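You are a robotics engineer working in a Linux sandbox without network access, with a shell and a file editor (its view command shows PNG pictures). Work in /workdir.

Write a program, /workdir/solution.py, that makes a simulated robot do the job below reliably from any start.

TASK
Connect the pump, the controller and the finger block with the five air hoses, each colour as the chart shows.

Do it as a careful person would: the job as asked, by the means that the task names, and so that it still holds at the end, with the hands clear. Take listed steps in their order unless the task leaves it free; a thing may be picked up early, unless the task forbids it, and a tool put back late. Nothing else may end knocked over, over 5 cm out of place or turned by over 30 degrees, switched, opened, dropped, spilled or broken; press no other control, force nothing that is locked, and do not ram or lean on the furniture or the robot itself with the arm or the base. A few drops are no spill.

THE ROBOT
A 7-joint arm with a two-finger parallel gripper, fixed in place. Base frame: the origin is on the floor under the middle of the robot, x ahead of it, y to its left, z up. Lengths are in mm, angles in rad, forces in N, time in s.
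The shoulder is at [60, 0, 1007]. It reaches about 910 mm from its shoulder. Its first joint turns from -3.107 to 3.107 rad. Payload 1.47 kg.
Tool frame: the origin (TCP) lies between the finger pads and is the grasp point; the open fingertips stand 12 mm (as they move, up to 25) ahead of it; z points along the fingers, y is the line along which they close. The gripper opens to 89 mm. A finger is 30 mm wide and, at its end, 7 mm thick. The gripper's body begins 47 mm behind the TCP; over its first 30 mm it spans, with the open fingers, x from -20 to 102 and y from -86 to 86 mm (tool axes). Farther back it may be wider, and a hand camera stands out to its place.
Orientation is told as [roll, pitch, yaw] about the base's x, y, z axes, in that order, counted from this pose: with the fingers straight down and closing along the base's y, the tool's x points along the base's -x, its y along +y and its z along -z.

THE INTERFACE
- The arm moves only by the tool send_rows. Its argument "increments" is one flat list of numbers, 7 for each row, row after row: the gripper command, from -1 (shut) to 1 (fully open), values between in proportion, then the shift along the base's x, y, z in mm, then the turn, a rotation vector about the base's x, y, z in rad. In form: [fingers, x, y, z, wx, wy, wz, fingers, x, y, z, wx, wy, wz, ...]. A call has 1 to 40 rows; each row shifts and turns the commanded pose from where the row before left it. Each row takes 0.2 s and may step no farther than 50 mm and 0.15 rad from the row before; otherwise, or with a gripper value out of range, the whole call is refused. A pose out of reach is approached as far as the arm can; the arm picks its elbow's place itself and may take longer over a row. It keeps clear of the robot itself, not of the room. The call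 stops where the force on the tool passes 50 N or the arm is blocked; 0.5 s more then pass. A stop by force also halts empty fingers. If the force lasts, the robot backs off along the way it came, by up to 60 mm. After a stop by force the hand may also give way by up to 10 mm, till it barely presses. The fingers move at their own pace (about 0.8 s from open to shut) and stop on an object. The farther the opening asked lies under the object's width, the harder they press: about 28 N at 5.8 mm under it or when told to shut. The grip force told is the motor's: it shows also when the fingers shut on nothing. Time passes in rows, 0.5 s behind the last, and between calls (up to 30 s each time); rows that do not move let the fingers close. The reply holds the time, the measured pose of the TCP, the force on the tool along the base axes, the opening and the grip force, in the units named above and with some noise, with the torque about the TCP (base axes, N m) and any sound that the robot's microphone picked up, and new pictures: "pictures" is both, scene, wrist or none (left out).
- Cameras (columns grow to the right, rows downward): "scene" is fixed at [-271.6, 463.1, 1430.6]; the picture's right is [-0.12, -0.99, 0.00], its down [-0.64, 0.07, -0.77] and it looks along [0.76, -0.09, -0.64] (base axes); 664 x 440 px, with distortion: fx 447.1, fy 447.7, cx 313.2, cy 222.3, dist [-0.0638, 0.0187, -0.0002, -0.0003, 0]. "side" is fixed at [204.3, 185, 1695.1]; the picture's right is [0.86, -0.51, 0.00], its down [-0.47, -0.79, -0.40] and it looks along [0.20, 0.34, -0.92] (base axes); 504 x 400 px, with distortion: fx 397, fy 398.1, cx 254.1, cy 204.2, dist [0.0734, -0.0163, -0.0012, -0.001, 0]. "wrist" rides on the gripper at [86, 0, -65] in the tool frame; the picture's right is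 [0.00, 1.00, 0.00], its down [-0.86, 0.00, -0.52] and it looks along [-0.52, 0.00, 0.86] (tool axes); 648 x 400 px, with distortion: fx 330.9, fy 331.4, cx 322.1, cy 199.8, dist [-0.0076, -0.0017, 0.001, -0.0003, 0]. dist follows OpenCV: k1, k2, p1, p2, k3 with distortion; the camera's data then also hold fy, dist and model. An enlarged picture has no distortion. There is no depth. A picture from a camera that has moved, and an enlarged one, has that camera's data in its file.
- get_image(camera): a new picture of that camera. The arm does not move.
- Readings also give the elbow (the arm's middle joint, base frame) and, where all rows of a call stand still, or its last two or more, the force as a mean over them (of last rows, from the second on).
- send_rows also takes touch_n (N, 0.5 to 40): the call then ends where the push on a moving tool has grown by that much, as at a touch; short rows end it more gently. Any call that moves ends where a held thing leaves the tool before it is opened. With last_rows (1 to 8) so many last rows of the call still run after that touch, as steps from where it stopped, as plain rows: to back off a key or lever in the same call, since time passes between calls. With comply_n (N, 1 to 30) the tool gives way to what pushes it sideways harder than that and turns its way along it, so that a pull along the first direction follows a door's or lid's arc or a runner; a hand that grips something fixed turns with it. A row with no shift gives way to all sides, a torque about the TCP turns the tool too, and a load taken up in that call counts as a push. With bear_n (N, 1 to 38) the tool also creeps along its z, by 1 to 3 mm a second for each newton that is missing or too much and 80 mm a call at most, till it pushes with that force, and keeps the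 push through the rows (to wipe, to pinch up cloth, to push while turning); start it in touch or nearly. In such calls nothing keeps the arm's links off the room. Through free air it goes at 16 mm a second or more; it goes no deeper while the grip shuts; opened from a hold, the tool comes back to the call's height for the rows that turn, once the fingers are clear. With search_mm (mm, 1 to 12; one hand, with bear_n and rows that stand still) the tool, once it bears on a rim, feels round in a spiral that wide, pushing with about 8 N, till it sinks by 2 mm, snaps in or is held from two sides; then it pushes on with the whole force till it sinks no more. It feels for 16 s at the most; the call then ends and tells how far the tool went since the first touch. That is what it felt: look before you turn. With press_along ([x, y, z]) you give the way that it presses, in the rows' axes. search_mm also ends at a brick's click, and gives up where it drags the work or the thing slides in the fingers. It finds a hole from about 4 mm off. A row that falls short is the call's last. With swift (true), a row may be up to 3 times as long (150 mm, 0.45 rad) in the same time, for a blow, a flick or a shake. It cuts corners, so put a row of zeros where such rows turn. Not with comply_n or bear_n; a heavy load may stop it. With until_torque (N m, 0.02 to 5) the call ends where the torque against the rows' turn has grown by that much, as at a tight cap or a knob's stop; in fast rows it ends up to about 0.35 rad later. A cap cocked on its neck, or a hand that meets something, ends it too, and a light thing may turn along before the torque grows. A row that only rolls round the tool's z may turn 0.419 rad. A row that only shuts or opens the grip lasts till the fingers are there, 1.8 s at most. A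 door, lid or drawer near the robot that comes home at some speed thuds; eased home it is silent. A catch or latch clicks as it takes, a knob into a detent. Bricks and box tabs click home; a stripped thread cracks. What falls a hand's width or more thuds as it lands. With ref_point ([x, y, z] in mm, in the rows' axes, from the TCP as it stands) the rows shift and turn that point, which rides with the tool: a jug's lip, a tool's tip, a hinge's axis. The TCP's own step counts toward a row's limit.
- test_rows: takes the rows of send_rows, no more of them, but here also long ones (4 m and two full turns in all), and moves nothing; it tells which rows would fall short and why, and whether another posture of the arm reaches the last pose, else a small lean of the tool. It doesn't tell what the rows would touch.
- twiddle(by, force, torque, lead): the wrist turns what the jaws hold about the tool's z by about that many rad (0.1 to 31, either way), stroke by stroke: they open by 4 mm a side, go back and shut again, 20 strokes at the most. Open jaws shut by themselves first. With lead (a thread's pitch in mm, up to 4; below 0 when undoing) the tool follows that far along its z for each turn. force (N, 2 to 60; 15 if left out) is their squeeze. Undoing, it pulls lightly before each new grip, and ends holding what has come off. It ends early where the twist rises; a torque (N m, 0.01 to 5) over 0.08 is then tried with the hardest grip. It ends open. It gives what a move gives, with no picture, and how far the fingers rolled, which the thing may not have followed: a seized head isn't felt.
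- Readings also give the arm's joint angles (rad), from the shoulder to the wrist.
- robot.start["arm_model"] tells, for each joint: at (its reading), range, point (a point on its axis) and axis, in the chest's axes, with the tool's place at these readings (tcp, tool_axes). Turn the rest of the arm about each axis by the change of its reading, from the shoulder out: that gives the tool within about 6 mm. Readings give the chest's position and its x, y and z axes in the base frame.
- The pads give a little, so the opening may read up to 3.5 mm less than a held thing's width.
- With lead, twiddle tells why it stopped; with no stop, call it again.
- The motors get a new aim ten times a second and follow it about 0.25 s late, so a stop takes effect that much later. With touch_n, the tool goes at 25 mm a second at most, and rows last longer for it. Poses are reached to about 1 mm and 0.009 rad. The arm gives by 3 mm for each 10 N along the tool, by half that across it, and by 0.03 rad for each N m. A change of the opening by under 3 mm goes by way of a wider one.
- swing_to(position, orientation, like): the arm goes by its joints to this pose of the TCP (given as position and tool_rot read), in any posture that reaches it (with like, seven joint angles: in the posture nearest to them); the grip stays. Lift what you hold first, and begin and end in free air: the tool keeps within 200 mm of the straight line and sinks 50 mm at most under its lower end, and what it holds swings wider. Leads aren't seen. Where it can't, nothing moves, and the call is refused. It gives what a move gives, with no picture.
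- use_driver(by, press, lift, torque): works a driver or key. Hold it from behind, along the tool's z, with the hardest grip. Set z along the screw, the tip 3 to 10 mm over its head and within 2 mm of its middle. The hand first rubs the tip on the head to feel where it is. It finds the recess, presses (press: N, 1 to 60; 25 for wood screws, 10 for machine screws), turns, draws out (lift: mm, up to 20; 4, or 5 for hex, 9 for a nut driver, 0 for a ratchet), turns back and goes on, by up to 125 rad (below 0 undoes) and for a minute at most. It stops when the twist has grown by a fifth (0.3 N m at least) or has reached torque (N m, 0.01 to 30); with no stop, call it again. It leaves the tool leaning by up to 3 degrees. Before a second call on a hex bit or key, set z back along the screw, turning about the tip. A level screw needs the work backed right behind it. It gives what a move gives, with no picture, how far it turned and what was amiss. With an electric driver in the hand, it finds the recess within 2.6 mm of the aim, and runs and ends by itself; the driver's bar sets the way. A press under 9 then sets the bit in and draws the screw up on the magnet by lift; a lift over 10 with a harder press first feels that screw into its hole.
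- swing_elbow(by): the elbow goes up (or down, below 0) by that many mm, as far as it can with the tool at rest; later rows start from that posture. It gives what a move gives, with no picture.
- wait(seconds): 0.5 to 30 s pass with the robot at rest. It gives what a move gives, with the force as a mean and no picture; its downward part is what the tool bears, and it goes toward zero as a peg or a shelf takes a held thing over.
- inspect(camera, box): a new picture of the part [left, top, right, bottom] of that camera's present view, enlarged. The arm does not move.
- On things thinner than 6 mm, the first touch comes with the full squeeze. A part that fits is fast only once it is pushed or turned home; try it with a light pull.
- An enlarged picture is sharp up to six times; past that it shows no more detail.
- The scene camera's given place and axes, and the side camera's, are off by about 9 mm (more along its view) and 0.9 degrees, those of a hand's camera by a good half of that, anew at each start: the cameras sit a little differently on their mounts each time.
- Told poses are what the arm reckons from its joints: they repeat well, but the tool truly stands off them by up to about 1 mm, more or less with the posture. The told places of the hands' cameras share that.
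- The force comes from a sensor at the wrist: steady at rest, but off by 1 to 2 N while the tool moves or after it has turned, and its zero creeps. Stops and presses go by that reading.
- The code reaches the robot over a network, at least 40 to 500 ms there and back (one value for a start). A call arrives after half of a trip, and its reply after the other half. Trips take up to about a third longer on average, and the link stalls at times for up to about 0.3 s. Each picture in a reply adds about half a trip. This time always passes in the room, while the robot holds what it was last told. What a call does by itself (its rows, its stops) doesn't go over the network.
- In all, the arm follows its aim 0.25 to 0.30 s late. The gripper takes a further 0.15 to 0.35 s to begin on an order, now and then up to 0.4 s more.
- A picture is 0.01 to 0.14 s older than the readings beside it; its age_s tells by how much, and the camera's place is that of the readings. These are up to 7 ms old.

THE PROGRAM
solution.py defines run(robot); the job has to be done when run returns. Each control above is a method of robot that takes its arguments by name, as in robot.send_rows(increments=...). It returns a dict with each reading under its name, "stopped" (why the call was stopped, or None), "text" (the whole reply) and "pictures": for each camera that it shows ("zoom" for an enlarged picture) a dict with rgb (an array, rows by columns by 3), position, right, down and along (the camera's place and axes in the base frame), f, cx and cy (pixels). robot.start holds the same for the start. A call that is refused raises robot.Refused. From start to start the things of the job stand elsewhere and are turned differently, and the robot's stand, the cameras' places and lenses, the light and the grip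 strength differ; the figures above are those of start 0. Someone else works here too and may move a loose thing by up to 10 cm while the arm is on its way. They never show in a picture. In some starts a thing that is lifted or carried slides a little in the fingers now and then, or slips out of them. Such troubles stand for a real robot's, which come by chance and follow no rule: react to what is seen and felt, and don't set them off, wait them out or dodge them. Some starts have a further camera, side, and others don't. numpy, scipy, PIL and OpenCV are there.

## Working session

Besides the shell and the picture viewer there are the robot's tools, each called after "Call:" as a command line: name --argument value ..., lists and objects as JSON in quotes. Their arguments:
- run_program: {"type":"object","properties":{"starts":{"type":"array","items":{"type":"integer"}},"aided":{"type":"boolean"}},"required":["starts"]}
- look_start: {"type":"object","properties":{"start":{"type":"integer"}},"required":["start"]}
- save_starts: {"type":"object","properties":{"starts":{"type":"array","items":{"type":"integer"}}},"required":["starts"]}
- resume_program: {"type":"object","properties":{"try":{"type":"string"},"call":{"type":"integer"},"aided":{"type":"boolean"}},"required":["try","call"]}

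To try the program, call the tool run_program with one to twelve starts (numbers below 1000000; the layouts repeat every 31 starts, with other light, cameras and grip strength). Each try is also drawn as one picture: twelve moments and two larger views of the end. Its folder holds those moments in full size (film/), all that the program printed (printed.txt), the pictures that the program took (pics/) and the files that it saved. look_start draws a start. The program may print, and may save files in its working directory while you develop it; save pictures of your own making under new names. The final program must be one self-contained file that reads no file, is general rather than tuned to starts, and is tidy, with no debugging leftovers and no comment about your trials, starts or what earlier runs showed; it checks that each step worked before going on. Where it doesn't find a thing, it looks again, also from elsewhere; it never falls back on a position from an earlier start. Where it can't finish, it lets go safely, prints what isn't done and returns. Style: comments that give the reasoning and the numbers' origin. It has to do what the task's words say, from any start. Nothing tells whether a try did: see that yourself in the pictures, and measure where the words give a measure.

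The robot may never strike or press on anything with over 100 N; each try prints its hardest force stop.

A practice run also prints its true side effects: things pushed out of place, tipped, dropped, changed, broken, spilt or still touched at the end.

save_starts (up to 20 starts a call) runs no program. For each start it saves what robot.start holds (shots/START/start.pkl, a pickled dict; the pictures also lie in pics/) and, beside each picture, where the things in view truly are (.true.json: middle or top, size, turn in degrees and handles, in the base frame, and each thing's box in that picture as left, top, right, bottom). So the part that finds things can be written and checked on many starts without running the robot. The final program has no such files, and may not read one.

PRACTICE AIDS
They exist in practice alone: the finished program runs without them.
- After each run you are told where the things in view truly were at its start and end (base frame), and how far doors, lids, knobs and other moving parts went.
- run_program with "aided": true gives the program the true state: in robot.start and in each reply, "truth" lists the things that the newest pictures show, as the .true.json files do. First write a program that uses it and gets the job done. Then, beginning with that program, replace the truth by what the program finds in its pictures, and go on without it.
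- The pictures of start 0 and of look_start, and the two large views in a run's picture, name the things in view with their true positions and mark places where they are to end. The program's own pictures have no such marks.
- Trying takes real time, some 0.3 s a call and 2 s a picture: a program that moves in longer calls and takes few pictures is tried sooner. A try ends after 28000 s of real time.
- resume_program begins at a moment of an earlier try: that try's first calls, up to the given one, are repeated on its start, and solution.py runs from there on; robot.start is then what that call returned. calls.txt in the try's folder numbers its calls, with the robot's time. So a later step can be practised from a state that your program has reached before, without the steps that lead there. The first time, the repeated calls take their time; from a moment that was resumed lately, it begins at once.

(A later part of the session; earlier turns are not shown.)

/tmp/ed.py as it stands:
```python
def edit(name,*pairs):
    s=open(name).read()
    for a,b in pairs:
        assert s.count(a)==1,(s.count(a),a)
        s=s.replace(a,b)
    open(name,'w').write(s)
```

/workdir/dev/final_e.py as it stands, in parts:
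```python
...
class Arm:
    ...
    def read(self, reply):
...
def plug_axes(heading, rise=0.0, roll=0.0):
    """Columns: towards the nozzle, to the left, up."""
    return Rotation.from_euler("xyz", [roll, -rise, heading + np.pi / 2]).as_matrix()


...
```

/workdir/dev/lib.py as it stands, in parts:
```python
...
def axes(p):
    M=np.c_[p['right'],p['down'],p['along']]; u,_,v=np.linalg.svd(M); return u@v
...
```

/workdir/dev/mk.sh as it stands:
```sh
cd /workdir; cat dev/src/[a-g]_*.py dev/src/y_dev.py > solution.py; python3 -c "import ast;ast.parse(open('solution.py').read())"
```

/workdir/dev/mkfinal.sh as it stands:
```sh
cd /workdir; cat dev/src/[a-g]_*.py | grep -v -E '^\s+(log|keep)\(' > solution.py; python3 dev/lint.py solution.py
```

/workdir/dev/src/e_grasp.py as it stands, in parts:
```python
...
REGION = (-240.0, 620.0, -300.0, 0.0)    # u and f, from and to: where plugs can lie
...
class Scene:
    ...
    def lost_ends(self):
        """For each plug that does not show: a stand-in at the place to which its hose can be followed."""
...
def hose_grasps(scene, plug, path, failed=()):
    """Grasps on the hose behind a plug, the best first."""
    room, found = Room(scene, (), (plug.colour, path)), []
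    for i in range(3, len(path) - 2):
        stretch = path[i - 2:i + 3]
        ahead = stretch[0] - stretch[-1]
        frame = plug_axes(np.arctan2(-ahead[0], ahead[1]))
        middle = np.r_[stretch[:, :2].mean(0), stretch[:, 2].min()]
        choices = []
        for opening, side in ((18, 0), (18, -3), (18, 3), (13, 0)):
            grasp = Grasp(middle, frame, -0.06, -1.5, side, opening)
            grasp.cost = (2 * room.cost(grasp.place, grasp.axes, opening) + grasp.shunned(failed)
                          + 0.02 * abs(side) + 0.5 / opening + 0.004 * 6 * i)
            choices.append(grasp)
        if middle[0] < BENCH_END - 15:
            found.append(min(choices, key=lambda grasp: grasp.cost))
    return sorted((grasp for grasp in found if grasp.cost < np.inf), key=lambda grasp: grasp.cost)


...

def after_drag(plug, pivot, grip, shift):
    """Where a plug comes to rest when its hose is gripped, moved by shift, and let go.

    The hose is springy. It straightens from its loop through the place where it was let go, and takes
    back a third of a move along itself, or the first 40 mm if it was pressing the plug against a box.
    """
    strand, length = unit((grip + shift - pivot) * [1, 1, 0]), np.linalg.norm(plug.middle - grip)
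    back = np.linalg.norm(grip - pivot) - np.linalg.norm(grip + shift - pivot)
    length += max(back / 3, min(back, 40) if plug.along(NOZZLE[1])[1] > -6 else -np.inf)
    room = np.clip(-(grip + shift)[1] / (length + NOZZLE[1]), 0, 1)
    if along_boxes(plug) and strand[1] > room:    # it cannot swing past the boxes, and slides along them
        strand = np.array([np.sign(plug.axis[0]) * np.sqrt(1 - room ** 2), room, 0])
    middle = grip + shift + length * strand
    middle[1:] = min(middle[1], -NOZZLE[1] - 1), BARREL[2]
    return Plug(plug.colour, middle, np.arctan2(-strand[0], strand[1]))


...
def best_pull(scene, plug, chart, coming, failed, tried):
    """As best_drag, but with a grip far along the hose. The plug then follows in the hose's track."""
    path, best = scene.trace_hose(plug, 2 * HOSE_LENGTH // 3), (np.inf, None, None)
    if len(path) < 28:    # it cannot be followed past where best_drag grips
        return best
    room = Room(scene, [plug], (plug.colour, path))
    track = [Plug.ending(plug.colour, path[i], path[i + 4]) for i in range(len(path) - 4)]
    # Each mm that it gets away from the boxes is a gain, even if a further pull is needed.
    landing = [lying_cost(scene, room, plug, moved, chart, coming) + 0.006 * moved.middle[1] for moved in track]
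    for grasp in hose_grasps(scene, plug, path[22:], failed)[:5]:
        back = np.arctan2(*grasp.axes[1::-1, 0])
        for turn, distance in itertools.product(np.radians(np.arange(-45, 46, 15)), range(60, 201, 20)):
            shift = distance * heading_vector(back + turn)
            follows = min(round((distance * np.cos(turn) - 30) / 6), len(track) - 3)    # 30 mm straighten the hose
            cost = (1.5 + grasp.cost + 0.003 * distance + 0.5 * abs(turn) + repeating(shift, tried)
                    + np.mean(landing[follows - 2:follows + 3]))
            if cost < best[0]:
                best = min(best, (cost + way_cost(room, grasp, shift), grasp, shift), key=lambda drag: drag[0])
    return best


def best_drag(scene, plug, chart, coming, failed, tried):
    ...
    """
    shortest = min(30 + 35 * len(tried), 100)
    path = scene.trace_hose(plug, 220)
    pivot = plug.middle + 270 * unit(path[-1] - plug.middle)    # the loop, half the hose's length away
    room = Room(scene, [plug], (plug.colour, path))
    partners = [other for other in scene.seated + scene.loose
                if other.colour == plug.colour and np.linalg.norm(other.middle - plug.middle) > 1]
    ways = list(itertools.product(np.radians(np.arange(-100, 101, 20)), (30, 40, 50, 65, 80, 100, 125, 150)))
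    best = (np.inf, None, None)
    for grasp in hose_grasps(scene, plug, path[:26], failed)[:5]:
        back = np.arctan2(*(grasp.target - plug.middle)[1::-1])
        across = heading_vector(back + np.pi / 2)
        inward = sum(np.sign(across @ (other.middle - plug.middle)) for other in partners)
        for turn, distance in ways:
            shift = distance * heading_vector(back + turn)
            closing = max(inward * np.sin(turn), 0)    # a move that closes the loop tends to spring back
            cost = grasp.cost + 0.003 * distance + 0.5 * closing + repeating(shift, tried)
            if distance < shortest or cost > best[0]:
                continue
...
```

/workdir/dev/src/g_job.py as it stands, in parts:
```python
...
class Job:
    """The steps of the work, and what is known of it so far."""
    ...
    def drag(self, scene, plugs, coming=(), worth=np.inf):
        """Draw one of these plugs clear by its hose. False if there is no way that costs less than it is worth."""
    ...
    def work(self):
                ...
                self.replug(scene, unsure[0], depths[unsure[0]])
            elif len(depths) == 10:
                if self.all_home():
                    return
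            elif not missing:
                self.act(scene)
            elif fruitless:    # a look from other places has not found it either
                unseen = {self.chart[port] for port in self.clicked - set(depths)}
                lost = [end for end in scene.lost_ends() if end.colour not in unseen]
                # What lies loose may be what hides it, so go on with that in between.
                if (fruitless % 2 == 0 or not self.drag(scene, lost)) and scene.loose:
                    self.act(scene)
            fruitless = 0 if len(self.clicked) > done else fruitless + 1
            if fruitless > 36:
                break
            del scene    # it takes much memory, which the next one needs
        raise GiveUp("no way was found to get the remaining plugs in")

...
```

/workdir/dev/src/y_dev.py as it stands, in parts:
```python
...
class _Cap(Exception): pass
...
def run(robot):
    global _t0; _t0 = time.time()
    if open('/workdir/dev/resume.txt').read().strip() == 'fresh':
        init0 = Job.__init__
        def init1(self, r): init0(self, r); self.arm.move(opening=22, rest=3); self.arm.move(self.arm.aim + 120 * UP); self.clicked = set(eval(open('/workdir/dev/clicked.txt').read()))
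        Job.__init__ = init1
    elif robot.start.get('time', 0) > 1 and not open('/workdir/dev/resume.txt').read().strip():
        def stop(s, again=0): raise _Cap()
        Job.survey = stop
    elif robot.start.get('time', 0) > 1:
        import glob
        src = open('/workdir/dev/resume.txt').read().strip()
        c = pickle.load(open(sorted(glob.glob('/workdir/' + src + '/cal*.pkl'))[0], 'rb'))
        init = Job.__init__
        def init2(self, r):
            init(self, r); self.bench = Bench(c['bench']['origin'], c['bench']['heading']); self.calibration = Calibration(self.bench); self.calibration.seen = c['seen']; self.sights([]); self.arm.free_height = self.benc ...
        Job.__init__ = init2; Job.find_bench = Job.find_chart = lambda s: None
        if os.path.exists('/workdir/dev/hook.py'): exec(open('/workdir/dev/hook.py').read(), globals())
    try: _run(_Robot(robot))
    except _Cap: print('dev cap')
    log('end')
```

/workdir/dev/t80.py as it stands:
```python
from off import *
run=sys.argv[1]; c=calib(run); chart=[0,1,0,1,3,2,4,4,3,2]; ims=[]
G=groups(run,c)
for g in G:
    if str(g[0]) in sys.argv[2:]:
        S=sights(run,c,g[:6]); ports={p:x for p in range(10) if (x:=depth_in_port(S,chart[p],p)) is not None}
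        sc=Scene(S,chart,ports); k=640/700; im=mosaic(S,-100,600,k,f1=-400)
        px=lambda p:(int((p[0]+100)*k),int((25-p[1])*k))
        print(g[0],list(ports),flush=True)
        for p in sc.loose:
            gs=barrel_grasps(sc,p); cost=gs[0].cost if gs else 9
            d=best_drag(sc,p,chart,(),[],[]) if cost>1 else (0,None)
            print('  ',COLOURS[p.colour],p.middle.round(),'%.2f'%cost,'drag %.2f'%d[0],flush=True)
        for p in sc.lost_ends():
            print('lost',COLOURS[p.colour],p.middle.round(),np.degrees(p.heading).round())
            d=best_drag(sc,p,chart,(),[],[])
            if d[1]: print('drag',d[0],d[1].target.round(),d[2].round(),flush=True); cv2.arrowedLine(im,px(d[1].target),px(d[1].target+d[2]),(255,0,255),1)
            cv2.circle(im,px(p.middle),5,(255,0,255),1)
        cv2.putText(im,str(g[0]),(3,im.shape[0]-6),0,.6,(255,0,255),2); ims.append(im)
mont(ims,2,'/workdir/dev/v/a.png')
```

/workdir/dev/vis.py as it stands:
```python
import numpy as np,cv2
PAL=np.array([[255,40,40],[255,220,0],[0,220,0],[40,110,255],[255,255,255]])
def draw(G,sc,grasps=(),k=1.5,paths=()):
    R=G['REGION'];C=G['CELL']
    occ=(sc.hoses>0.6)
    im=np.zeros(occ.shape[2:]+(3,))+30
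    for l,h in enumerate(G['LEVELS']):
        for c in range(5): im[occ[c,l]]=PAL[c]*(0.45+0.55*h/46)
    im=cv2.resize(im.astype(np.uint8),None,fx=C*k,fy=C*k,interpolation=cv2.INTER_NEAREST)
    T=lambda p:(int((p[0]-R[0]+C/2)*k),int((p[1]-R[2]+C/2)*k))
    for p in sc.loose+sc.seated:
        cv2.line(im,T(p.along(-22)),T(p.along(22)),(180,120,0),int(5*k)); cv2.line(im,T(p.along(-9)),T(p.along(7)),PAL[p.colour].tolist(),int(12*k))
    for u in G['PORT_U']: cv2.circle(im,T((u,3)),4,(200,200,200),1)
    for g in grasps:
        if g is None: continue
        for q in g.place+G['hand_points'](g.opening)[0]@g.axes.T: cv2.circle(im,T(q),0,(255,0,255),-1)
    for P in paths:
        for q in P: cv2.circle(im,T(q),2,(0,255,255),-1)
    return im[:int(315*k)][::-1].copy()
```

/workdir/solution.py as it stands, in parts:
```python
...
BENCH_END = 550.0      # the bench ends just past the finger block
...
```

View /workdir/runs/046_start213/scenes.png

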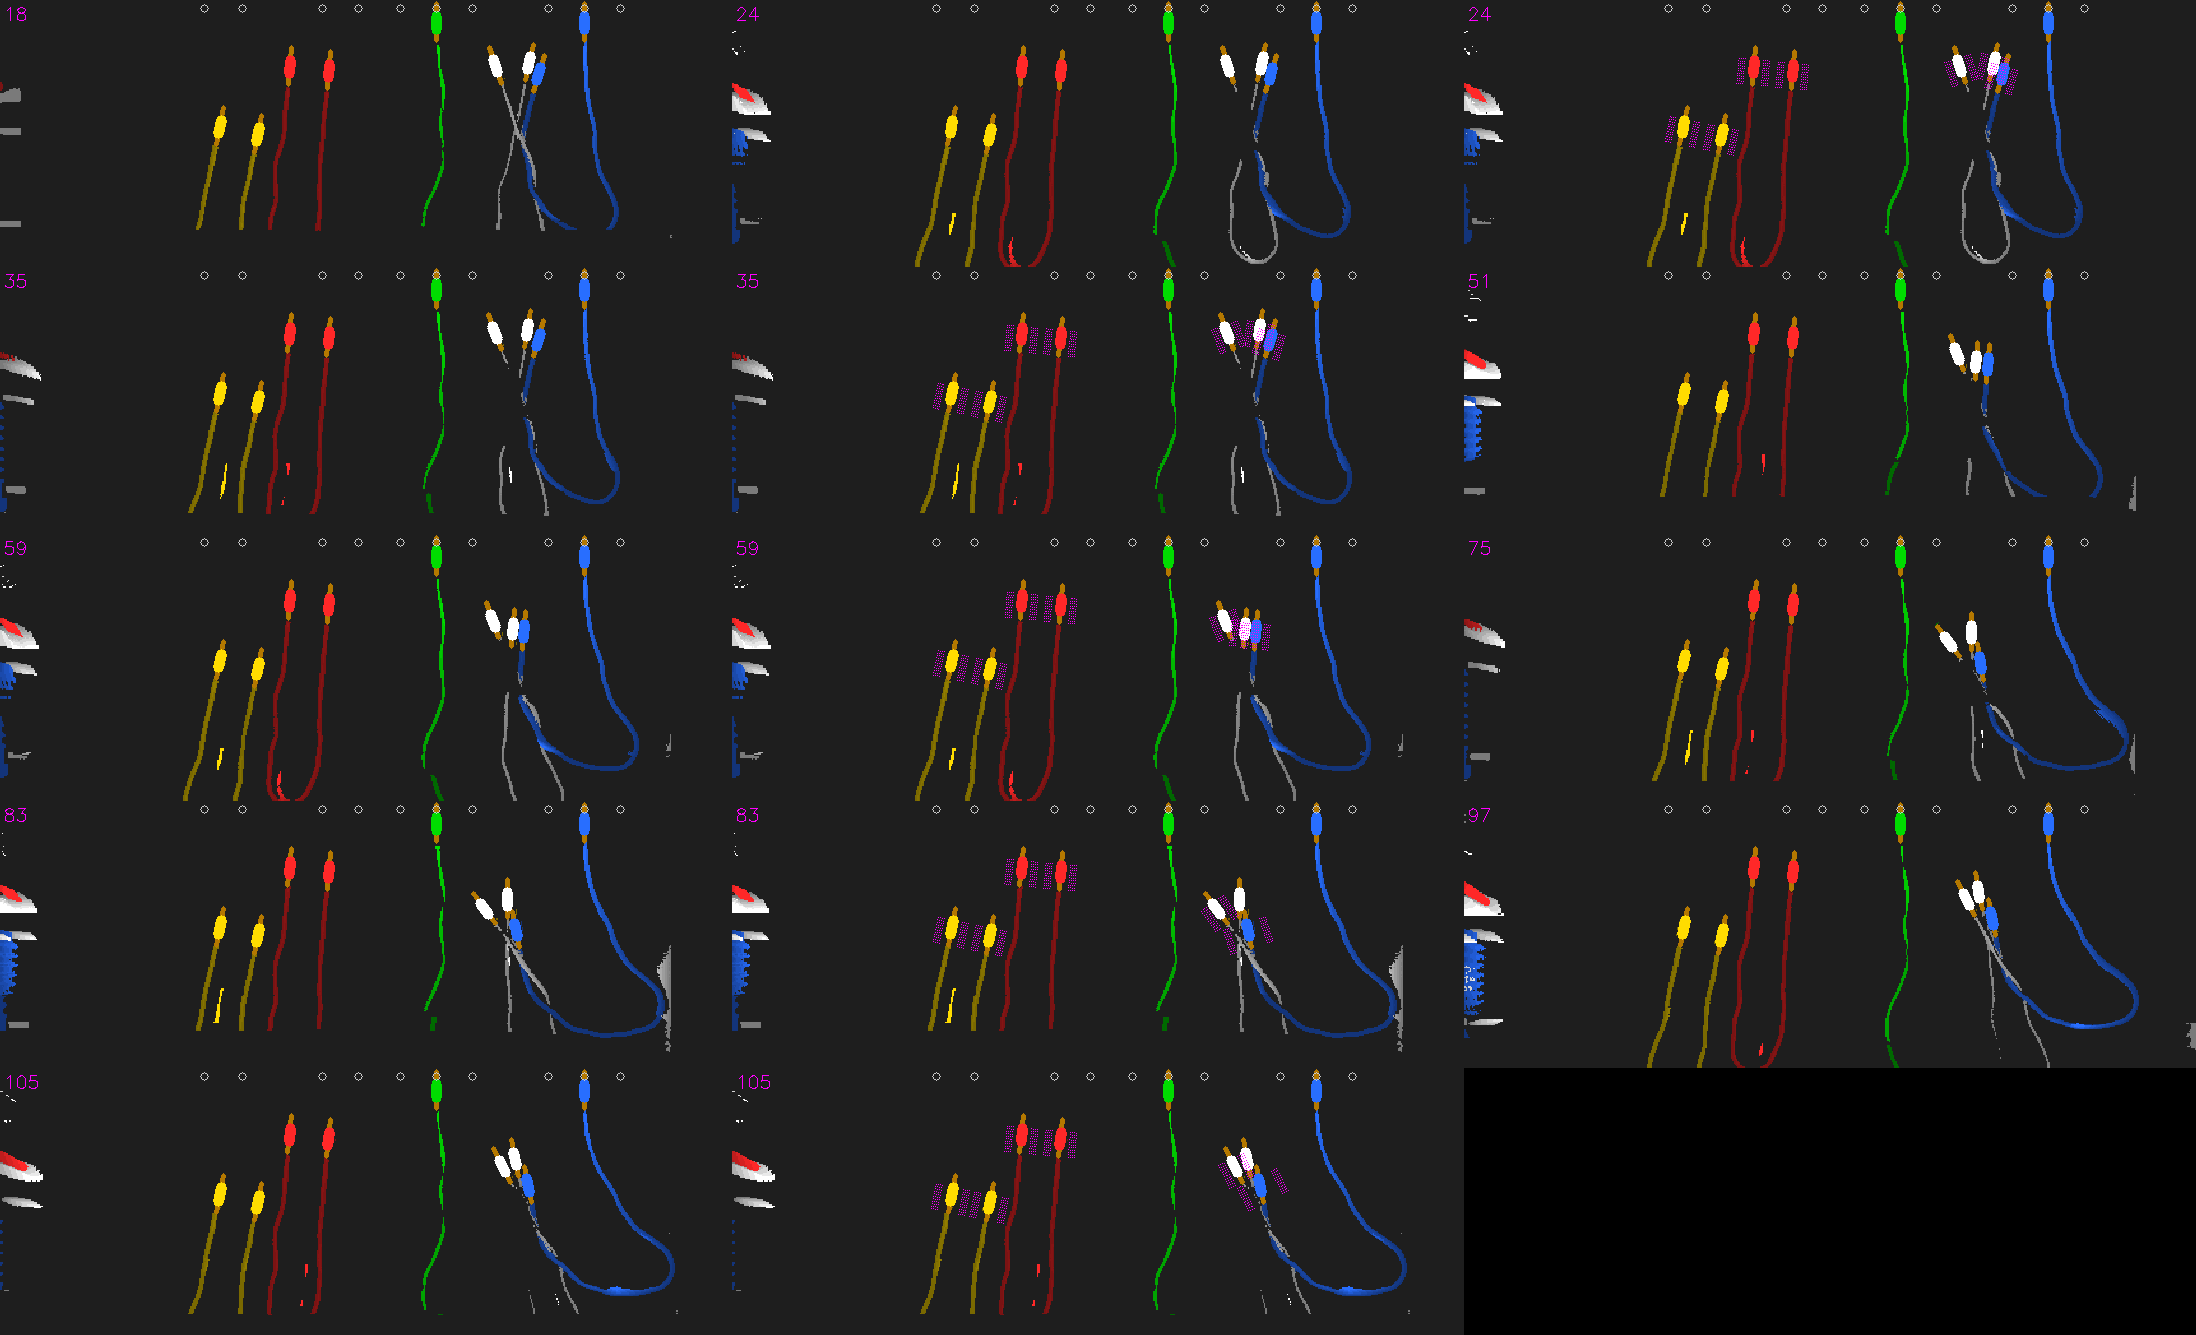

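```bash
cd /workdir/dev/src; cat > /tmp/e4.py <<'E'
exec(open('/tmp/ed.py').read())
edit('e_grasp.py',
('''        frame = plug_axes(np.arctan2(-ahead[0], ahead[1]))
''','''        heading = np.arctan2(-ahead[0], ahead[1])
        frame = plug_axes(heading + np.pi * (abs(heading) > 2.3))    # the hand cannot turn its back on the boxes
'''),
('''        back = np.arctan2(*grasp.axes[1::-1, 0])
''','''        at = np.linalg.norm(path[:-2] - grasp.target, axis=1).argmin()
        back = np.arctan2(*(path[at + 2] - path[at - 2])[1::-1])
'''),
('''    best = (np.inf, None, None)
    for grasp in hose_grasps(scene, plug, path[:26], failed)[:5]:
''','''    if plug.middle[1] < -260 and plug.axis[1] < 0:    # over the bench's front edge: it has to come all the way up
        ways = list(itertools.product(np.radians([-50, -40, -30, 30, 40, 50]), (210, 240)))
    best = (np.inf, None, None)
    for grasp in hose_grasps(scene, plug, path[:26], failed)[:5]:
'''))
edit('y_dev.py',
('''        Job.__init__ = init1
''','''        Job.__init__ = init1
        if os.path.exists('/workdir/dev/hook.py'): exec(open('/workdir/dev/hook.py').read(), globals())
'''))
E
python3 /tmp/e4.py; cd /workdir; cat > dev/hook.py <<'E'
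_act = Job.act; _plan = plan_order; _survey = Job.survey
def _plan2(scene, chart, seated, first_cost):
    g = [p for p in scene.loose if p.colour == 2]
    return (g[0], 9) if g else _plan(scene, chart, seated, first_cost)
plan_order = _plan2
def _act2(self, scene):
    if any(p.colour == 2 for p in scene.loose): return _act(self, scene)
    if 9 in self.clicked: raise _Cap()
    self.drag(scene, scene.lost_ends())
Job.act = _act2
def _chart(self): self.chart = [0,1,0,1,3,2,4,4,3,2]
Job.find_chart = _chart
E
echo "[5,8]" > dev/clicked.txt; echo 400 > dev/cap.txt; sh dev/mk.sh; cd dev; (ulimit -v 3000000; timeout 60 python3 t80.py 044_start213 141 | tail -3)
```

```text
   yellow [  63. -144.    6.] 0.10 drag 0.00
lost green [ 273. -321.    2.] -164.0
drag 3.124017829734229 [ 261. -282.    2.] [-220.   96.    0.]
```

Call:
resume_program --try "044_start213" --call 131

```text
start 213: the program ran to its end; ended at 647 s after 105 calls; force stops 0; side effects: none; picture: runs/047_start213/film.png
truly, at the start (base frame, mm): red air hose middle [326.0, 344.0, 743.0]; red hose plug middle [416.0, 447.0, 746.0], turned -51.0 degrees; red hose plug middle [445.0, 411.0, 746.0], turned -51.0 degrees; yellow air hose middle [208.0, 362.0, 743.0]; yellow hose plug middle [309.0, 456.0, 746.0], turned -57.0 degrees; yellow hose plug middle [334.0, 417.0, 746.0], turned -57.0 degrees; blue air hose middle [456.0, 143.0, 744.0]; blue hose plug middle [583.0, 181.0, 747.0], turned -86.0 degrees; blue hose plug middle [593.0, 162.0, 746.0], turned -73.0 degrees; green air hose middle [413.0, 253.0, 743.0]; green hose plug middle [464.0, 380.0, 746.0], turned -31.0 degrees; green hose plug middle [504.0, 356.0, 746.0], turned -31.0 degrees; white air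 hose middle [487.0, 207.0, 744.0]; white hose plug middle [590.0, 301.0, 746.0], turned -56.0 degrees; white hose plug middle [612.0, 260.0, 746.0], turned -56.0 degrees; finger core middle [81.0, 583.0, 767.0], turned -45.0 degrees
truly, at the end (base frame, mm): red air hose middle [326.0, 344.0, 743.0]; red hose plug middle [416.0, 447.0, 746.0], turned -51.0 degrees; red hose plug middle [445.0, 411.0, 746.0], turned -51.0 degrees; yellow air hose middle [208.0, 362.0, 743.0]; yellow hose plug middle [309.0, 456.0, 746.0], turned -57.0 degrees; yellow hose plug middle [334.0, 417.0, 746.0], turned -57.0 degrees; blue air hose middle [580.0, 139.0, 754.0]; blue hose plug middle [618.0, 247.0, 746.0], turned -52.0 degrees; blue hose plug middle [699.0, 239.0, 785.0], turned -45.0 degrees; green air hose middle [517.0, 161.0, 770.0]; green hose plug middle [573.0, 359.0, 785.0], turned -44.0 degrees; green hose plug middle [601.0, -5.0, 747.0], turned -125.0 degrees; white air hose middle [524.0, 167.0, 744.0]; white hose plug middle [593.0, 281.0, 747.0], turned 157.0 degrees; white hose plug middle [616.0, 263.0, 747.0], turned 130.0 degrees; vent riser middle [161.0, 656.0, 775.0], turned -45.0 degrees
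dev cap
```

```bash
cd /workdir/runs/047_start213; cat log.txt
```

```text
[5 375 10] swing [-0.53 -0.34  1.42  2.24  0.46  0.69  2.96]
[8 384 17] swing [ 1.02  0.24 -0.12  1.82  0.03  1.09 -2.49]
[16 401 41] in ports 2:12.5 B:11.5 MISSING 1
[22 417 62] in ports 2:11.5 B:12.0 MISSING 1
[23 428 71] TEXT out of reach, approached as far as the arm can: row 2 (row 2: joint 7 at its end (1 is at the shoulder); short by 10.0 mm and 0.105 rad)
[28 436 89] in ports 2:11.5 B:11.0 MISSING 1
[28 436 91] == drag green by [148. 149.   0.] at [ 271. -206.   25.] cost 2.10
[31 453 105] down: touched False short -0.9 bite 7.0 [-0.4 -0.4 -0.9]
[32 455 108] width 4.1
[38 475 155] caught [409. -68. 124.] [-2.3 -0.5 -1.1]
[46 488 186] in ports 2:9.5 B:12.0 MISSING 1
[46 488 188] == drag green by [123.  23.   0.] at [ 365. -173.   32.] cost 2.09
[49 505 201] down: touched False short -0.3 bite 7.0 [ 1.2 -0.1 -0.3]
[50 507 204] width 4.1
[55 519 226] caught [ 394. -168.  124.] [-4.5  4.4 -2.7]
[56 521 229] STOP stopped in row 5: the held thing left the tool; the commanded pose is now the measured one
[63 533 247] in ports 2:11.0 B:11.5 
[63 533 248] r147,-69,-6°:0.10 r100,-64,-5°:0.10 g575,-269,-75°:0.10 b386,-66,-11°:1.11 w374,-57,-8°:inf w342,-59,19°:0.52 y18,-135,-12°:0.10 y63,-144,-12°:0.10
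[63 533 248] == green 575 -> C
[64 546 255] swing [ 1.22  0.46 -1.39  2.01  0.55  0.89  2.99]
[65 549 257] hover [-2.6 -1.7  0. ] -0.01 score 0.65 0.40
[67 555 261] down: touched True short 0.8 bite 5.5 [-0.4 -0.   0.8]
[69 558 264] width 3.3
[72 563 270] TEXT out of reach, approached as far as the arm can: row 10 (row 10: the arm is stretched; short by 9.0 mm and 0.052 rad)
[77 572 287] in ports 2:9.5 B:13.0 
[77 572 287] r146,-69,-6°:0.10 r100,-64,-5°:0.10 g575,-269,-77°:0.60 b386,-66,-11°:1.16 w374,-58,-8°:inf w342,-59,18°:0.51 y18,-135,-12°:0.10 y63,-144,-12°:0.10
[77 572 288] == green 575 -> C
[78 583 296] hover [-0.3 -1.9  0. ] 0.0 score 0.62 0.51
[80 589 301] down: touched True short 0.3 bite 5.5 [-0.5  0.7  0.3]
[82 592 306] width 3.7
[90 607 334] in ports 2:8.5 B:12.0 MISSING 1
[90 607 337] == drag green by [-230.   70.    0.] at [ 362. -233.   25.] cost 2.86
[93 625 354] down: touched False short 0.4 bite 7.0 [-0.1  0.8  0.4]
[94 627 357] width 4.1
[105 647 406] in ports 2:9.5 B:13.0 
[105 647 407] r146,-69,-6°:0.10 r100,-64,-6°:0.10 g550,-253,-82°:0.23 b384,-63,-7°:inf w372,-53,-5°:0.97 w342,-58,21°:0.70 y18,-135,-12°:0.10 y63,-144,-12°:0.10
[105 647 407] == green 550 -> C
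[106 647 407] end
```

View /workdir/runs/047_start213/film.png

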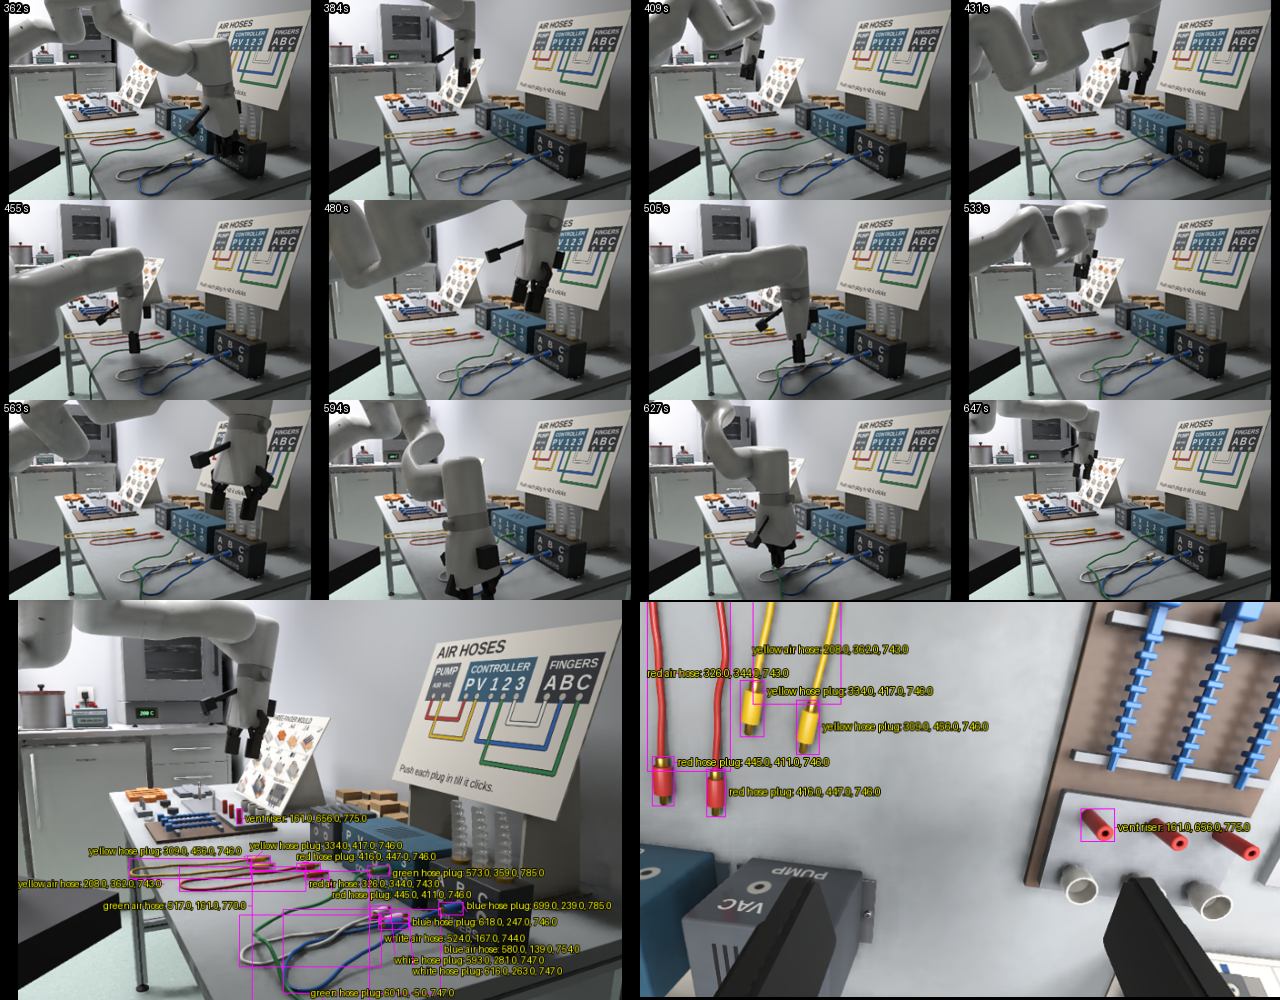

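```bash
cd /workdir; rm -f dev/hook.py; : > dev/resume.txt; sh dev/mkfinal.sh; cp solution.py dev/final_f.py; cp -r dev/src dev/src_048; diff dev/final_e.py solution.py; grep -n -E "open\(|pickle|log\(|keep\(" solution.py; python3 -c "import solution"; rm -rf __pycache__; free -m
```

```text
unused top: []
unused attrs: set()
1768 lines
858a859,866
>     def buried(self, plug):
>         """The share of a plug's barrel on which another colour's hose lies. The hoses' map has a gap there."""
>         top = plug.along(np.arange(*BARREL[:2])) + (BARREL[2] + HOSE_RADIUS) * UP
>         band = top + np.outer(np.linspace(-6, 6, 9), plug.axes[:, 1])[:, None]
>         shares = [np.mean(np.delete(sight.view.sample(sight.colours, band), plug.colour, axis=2).max((0, 2)) > 0.5)
>                   for sight in self.sights if sight.view.sample(sight.open, band).mean() > 0.9]
>         return min(shares) if len(shares) > 1 else 0.0    # one picture does not tell "on" from "behind"
> 
865c873,874
<                 path = path[:np.argmax(np.r_[path[:, 0], np.inf] > BENCH_END + 20)]
---
>                 beyond = (path[:, 0] > BENCH_END + 20) | (path[:, 1] < REGION[2])
>                 path = path[:np.argmax(np.r_[beyond, True])]
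964a974,977
>     # A hose on top of the barrel would be trapped between the fingers, and could be torn out of its own port.
>     trapping = 4 * max(scene.buried(plug) - 0.2, 0)
>     for grasp in found:
>         grasp.cost += trapping
974c987,988
<         frame = plug_axes(np.arctan2(-ahead[0], ahead[1]))
---
>         heading = np.arctan2(-ahead[0], ahead[1])
>         frame = plug_axes(heading + np.pi * (abs(heading) > 2.3))    # the hand cannot turn its back on the boxes
1160c1174,1175
<         back = np.arctan2(*grasp.axes[1::-1, 0])
---
>         at = np.linalg.norm(path[:-2] - grasp.target, axis=1).argmin()
>         back = np.arctan2(*(path[at + 2] - path[at - 2])[1::-1])
1182a1198,1199
>     if plug.middle[1] < -260 and plug.axis[1] < 0:    # over the bench's front edge: it has to come all the way up
>         ways = list(itertools.product(np.radians([-50, -40, -30, 30, 40, 50]), (210, 240)))
1703a1721
>         hidden = np.zeros(10, int)    # of each port: looks since a plug last showed in it
1707c1725,1727
<             # A plug that does not show in its port has come out, if its colour has one plug too many otherwise.
---
>             # A plug that does not show in its port has come out, if its colour has one plug too many
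>             # otherwise, or if looks from three sets of places have all missed it.
>             hidden = np.where([port in depths for port in range(10)], 0, hidden + 1)
1710c1730,1731
<             self.clicked = {port for port in self.clicked if port in depths or count[self.chart[port]] <= 2}
---
>             self.clicked = {port for port in self.clicked
>                             if port in depths or (count[self.chart[port]] <= 2 and hidden[port] < 3)}
               total        used        free      shared  buff/cache   available
Mem:            3984         414        3219          13         596        3570
Swap:              0           0           0
```

```bash
cd /workdir/dev/src; cat > /tmp/e5.py <<'E'
exec(open('/tmp/ed.py').read())
edit('e_grasp.py',
('''                beyond = (path[:, 0] > BENCH_END + 20) | (path[:, 1] < REGION[2])
                path = path[:np.argmax(np.r_[beyond, True])]
''','''                path = path[:np.argmax(np.r_[path[:, 0], np.inf] > BENCH_END + 20)]
                while len(path) and path[-1, 1] < REGION[2]:    # off the map the trace is a guess
                    path = path[:-1]
'''),
('''def after_drag(plug''','''def hanging(plug):
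    """Whether a plug, or the stand-in for one, is on its way over the bench's front edge."""
    return plug.middle[1] < REGION[2] + 40 and plug.axis[1] < 0


def after_drag(plug'''),
('''    if plug.middle[1] < -260 and plug.axis[1] < 0:    # over the bench's front edge: it has to come all the way up
''','''    if hanging(plug):    # it has to come all the way up, or its weight takes it back
'''))
edit('g_job.py',
('''                lost = [end for end in scene.lost_ends() if end.colour not in unseen]
''','''                # A hose that runs off to the front may only be a long loop, so hauling it in comes last.
                lost = [end for end in scene.lost_ends()
                        if end.colour not in unseen and not (hanging(end) and scene.loose)]
'''))
E
python3 /tmp/e5.py; cd /workdir; sh dev/mkfinal.sh; cp solution.py dev/final_f.py; rm -rf dev/src_048; cp -r dev/src dev/src_048; python3 -B -c "import solution"; cd dev; (ulimit -v 3000000; timeout 100 python3 t80.py 044_start213 122 141 436 | grep -E "blue|lost|^drag")
```

```text
unused top: []
unused attrs: set()
1776 lines
   blue [ 408. -133.    7.] 0.10 drag 0.00
   blue [ 436. -163.    6.] 3.39 drag 2.81
   blue [446. -56.   7.] 0.15 drag 0.00
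   blue [394. -77.   6.] 1.02 drag 1.09
lost green [ 273. -321.    2.] -164.0
drag 3.124017829734229 [ 261. -282.    2.] [-220.   96.    0.]
lost green [ 254. -280.   10.] 174.0
drag 2.552361723050203 [ 264. -217.   14.] [181. 106.   0.]
```

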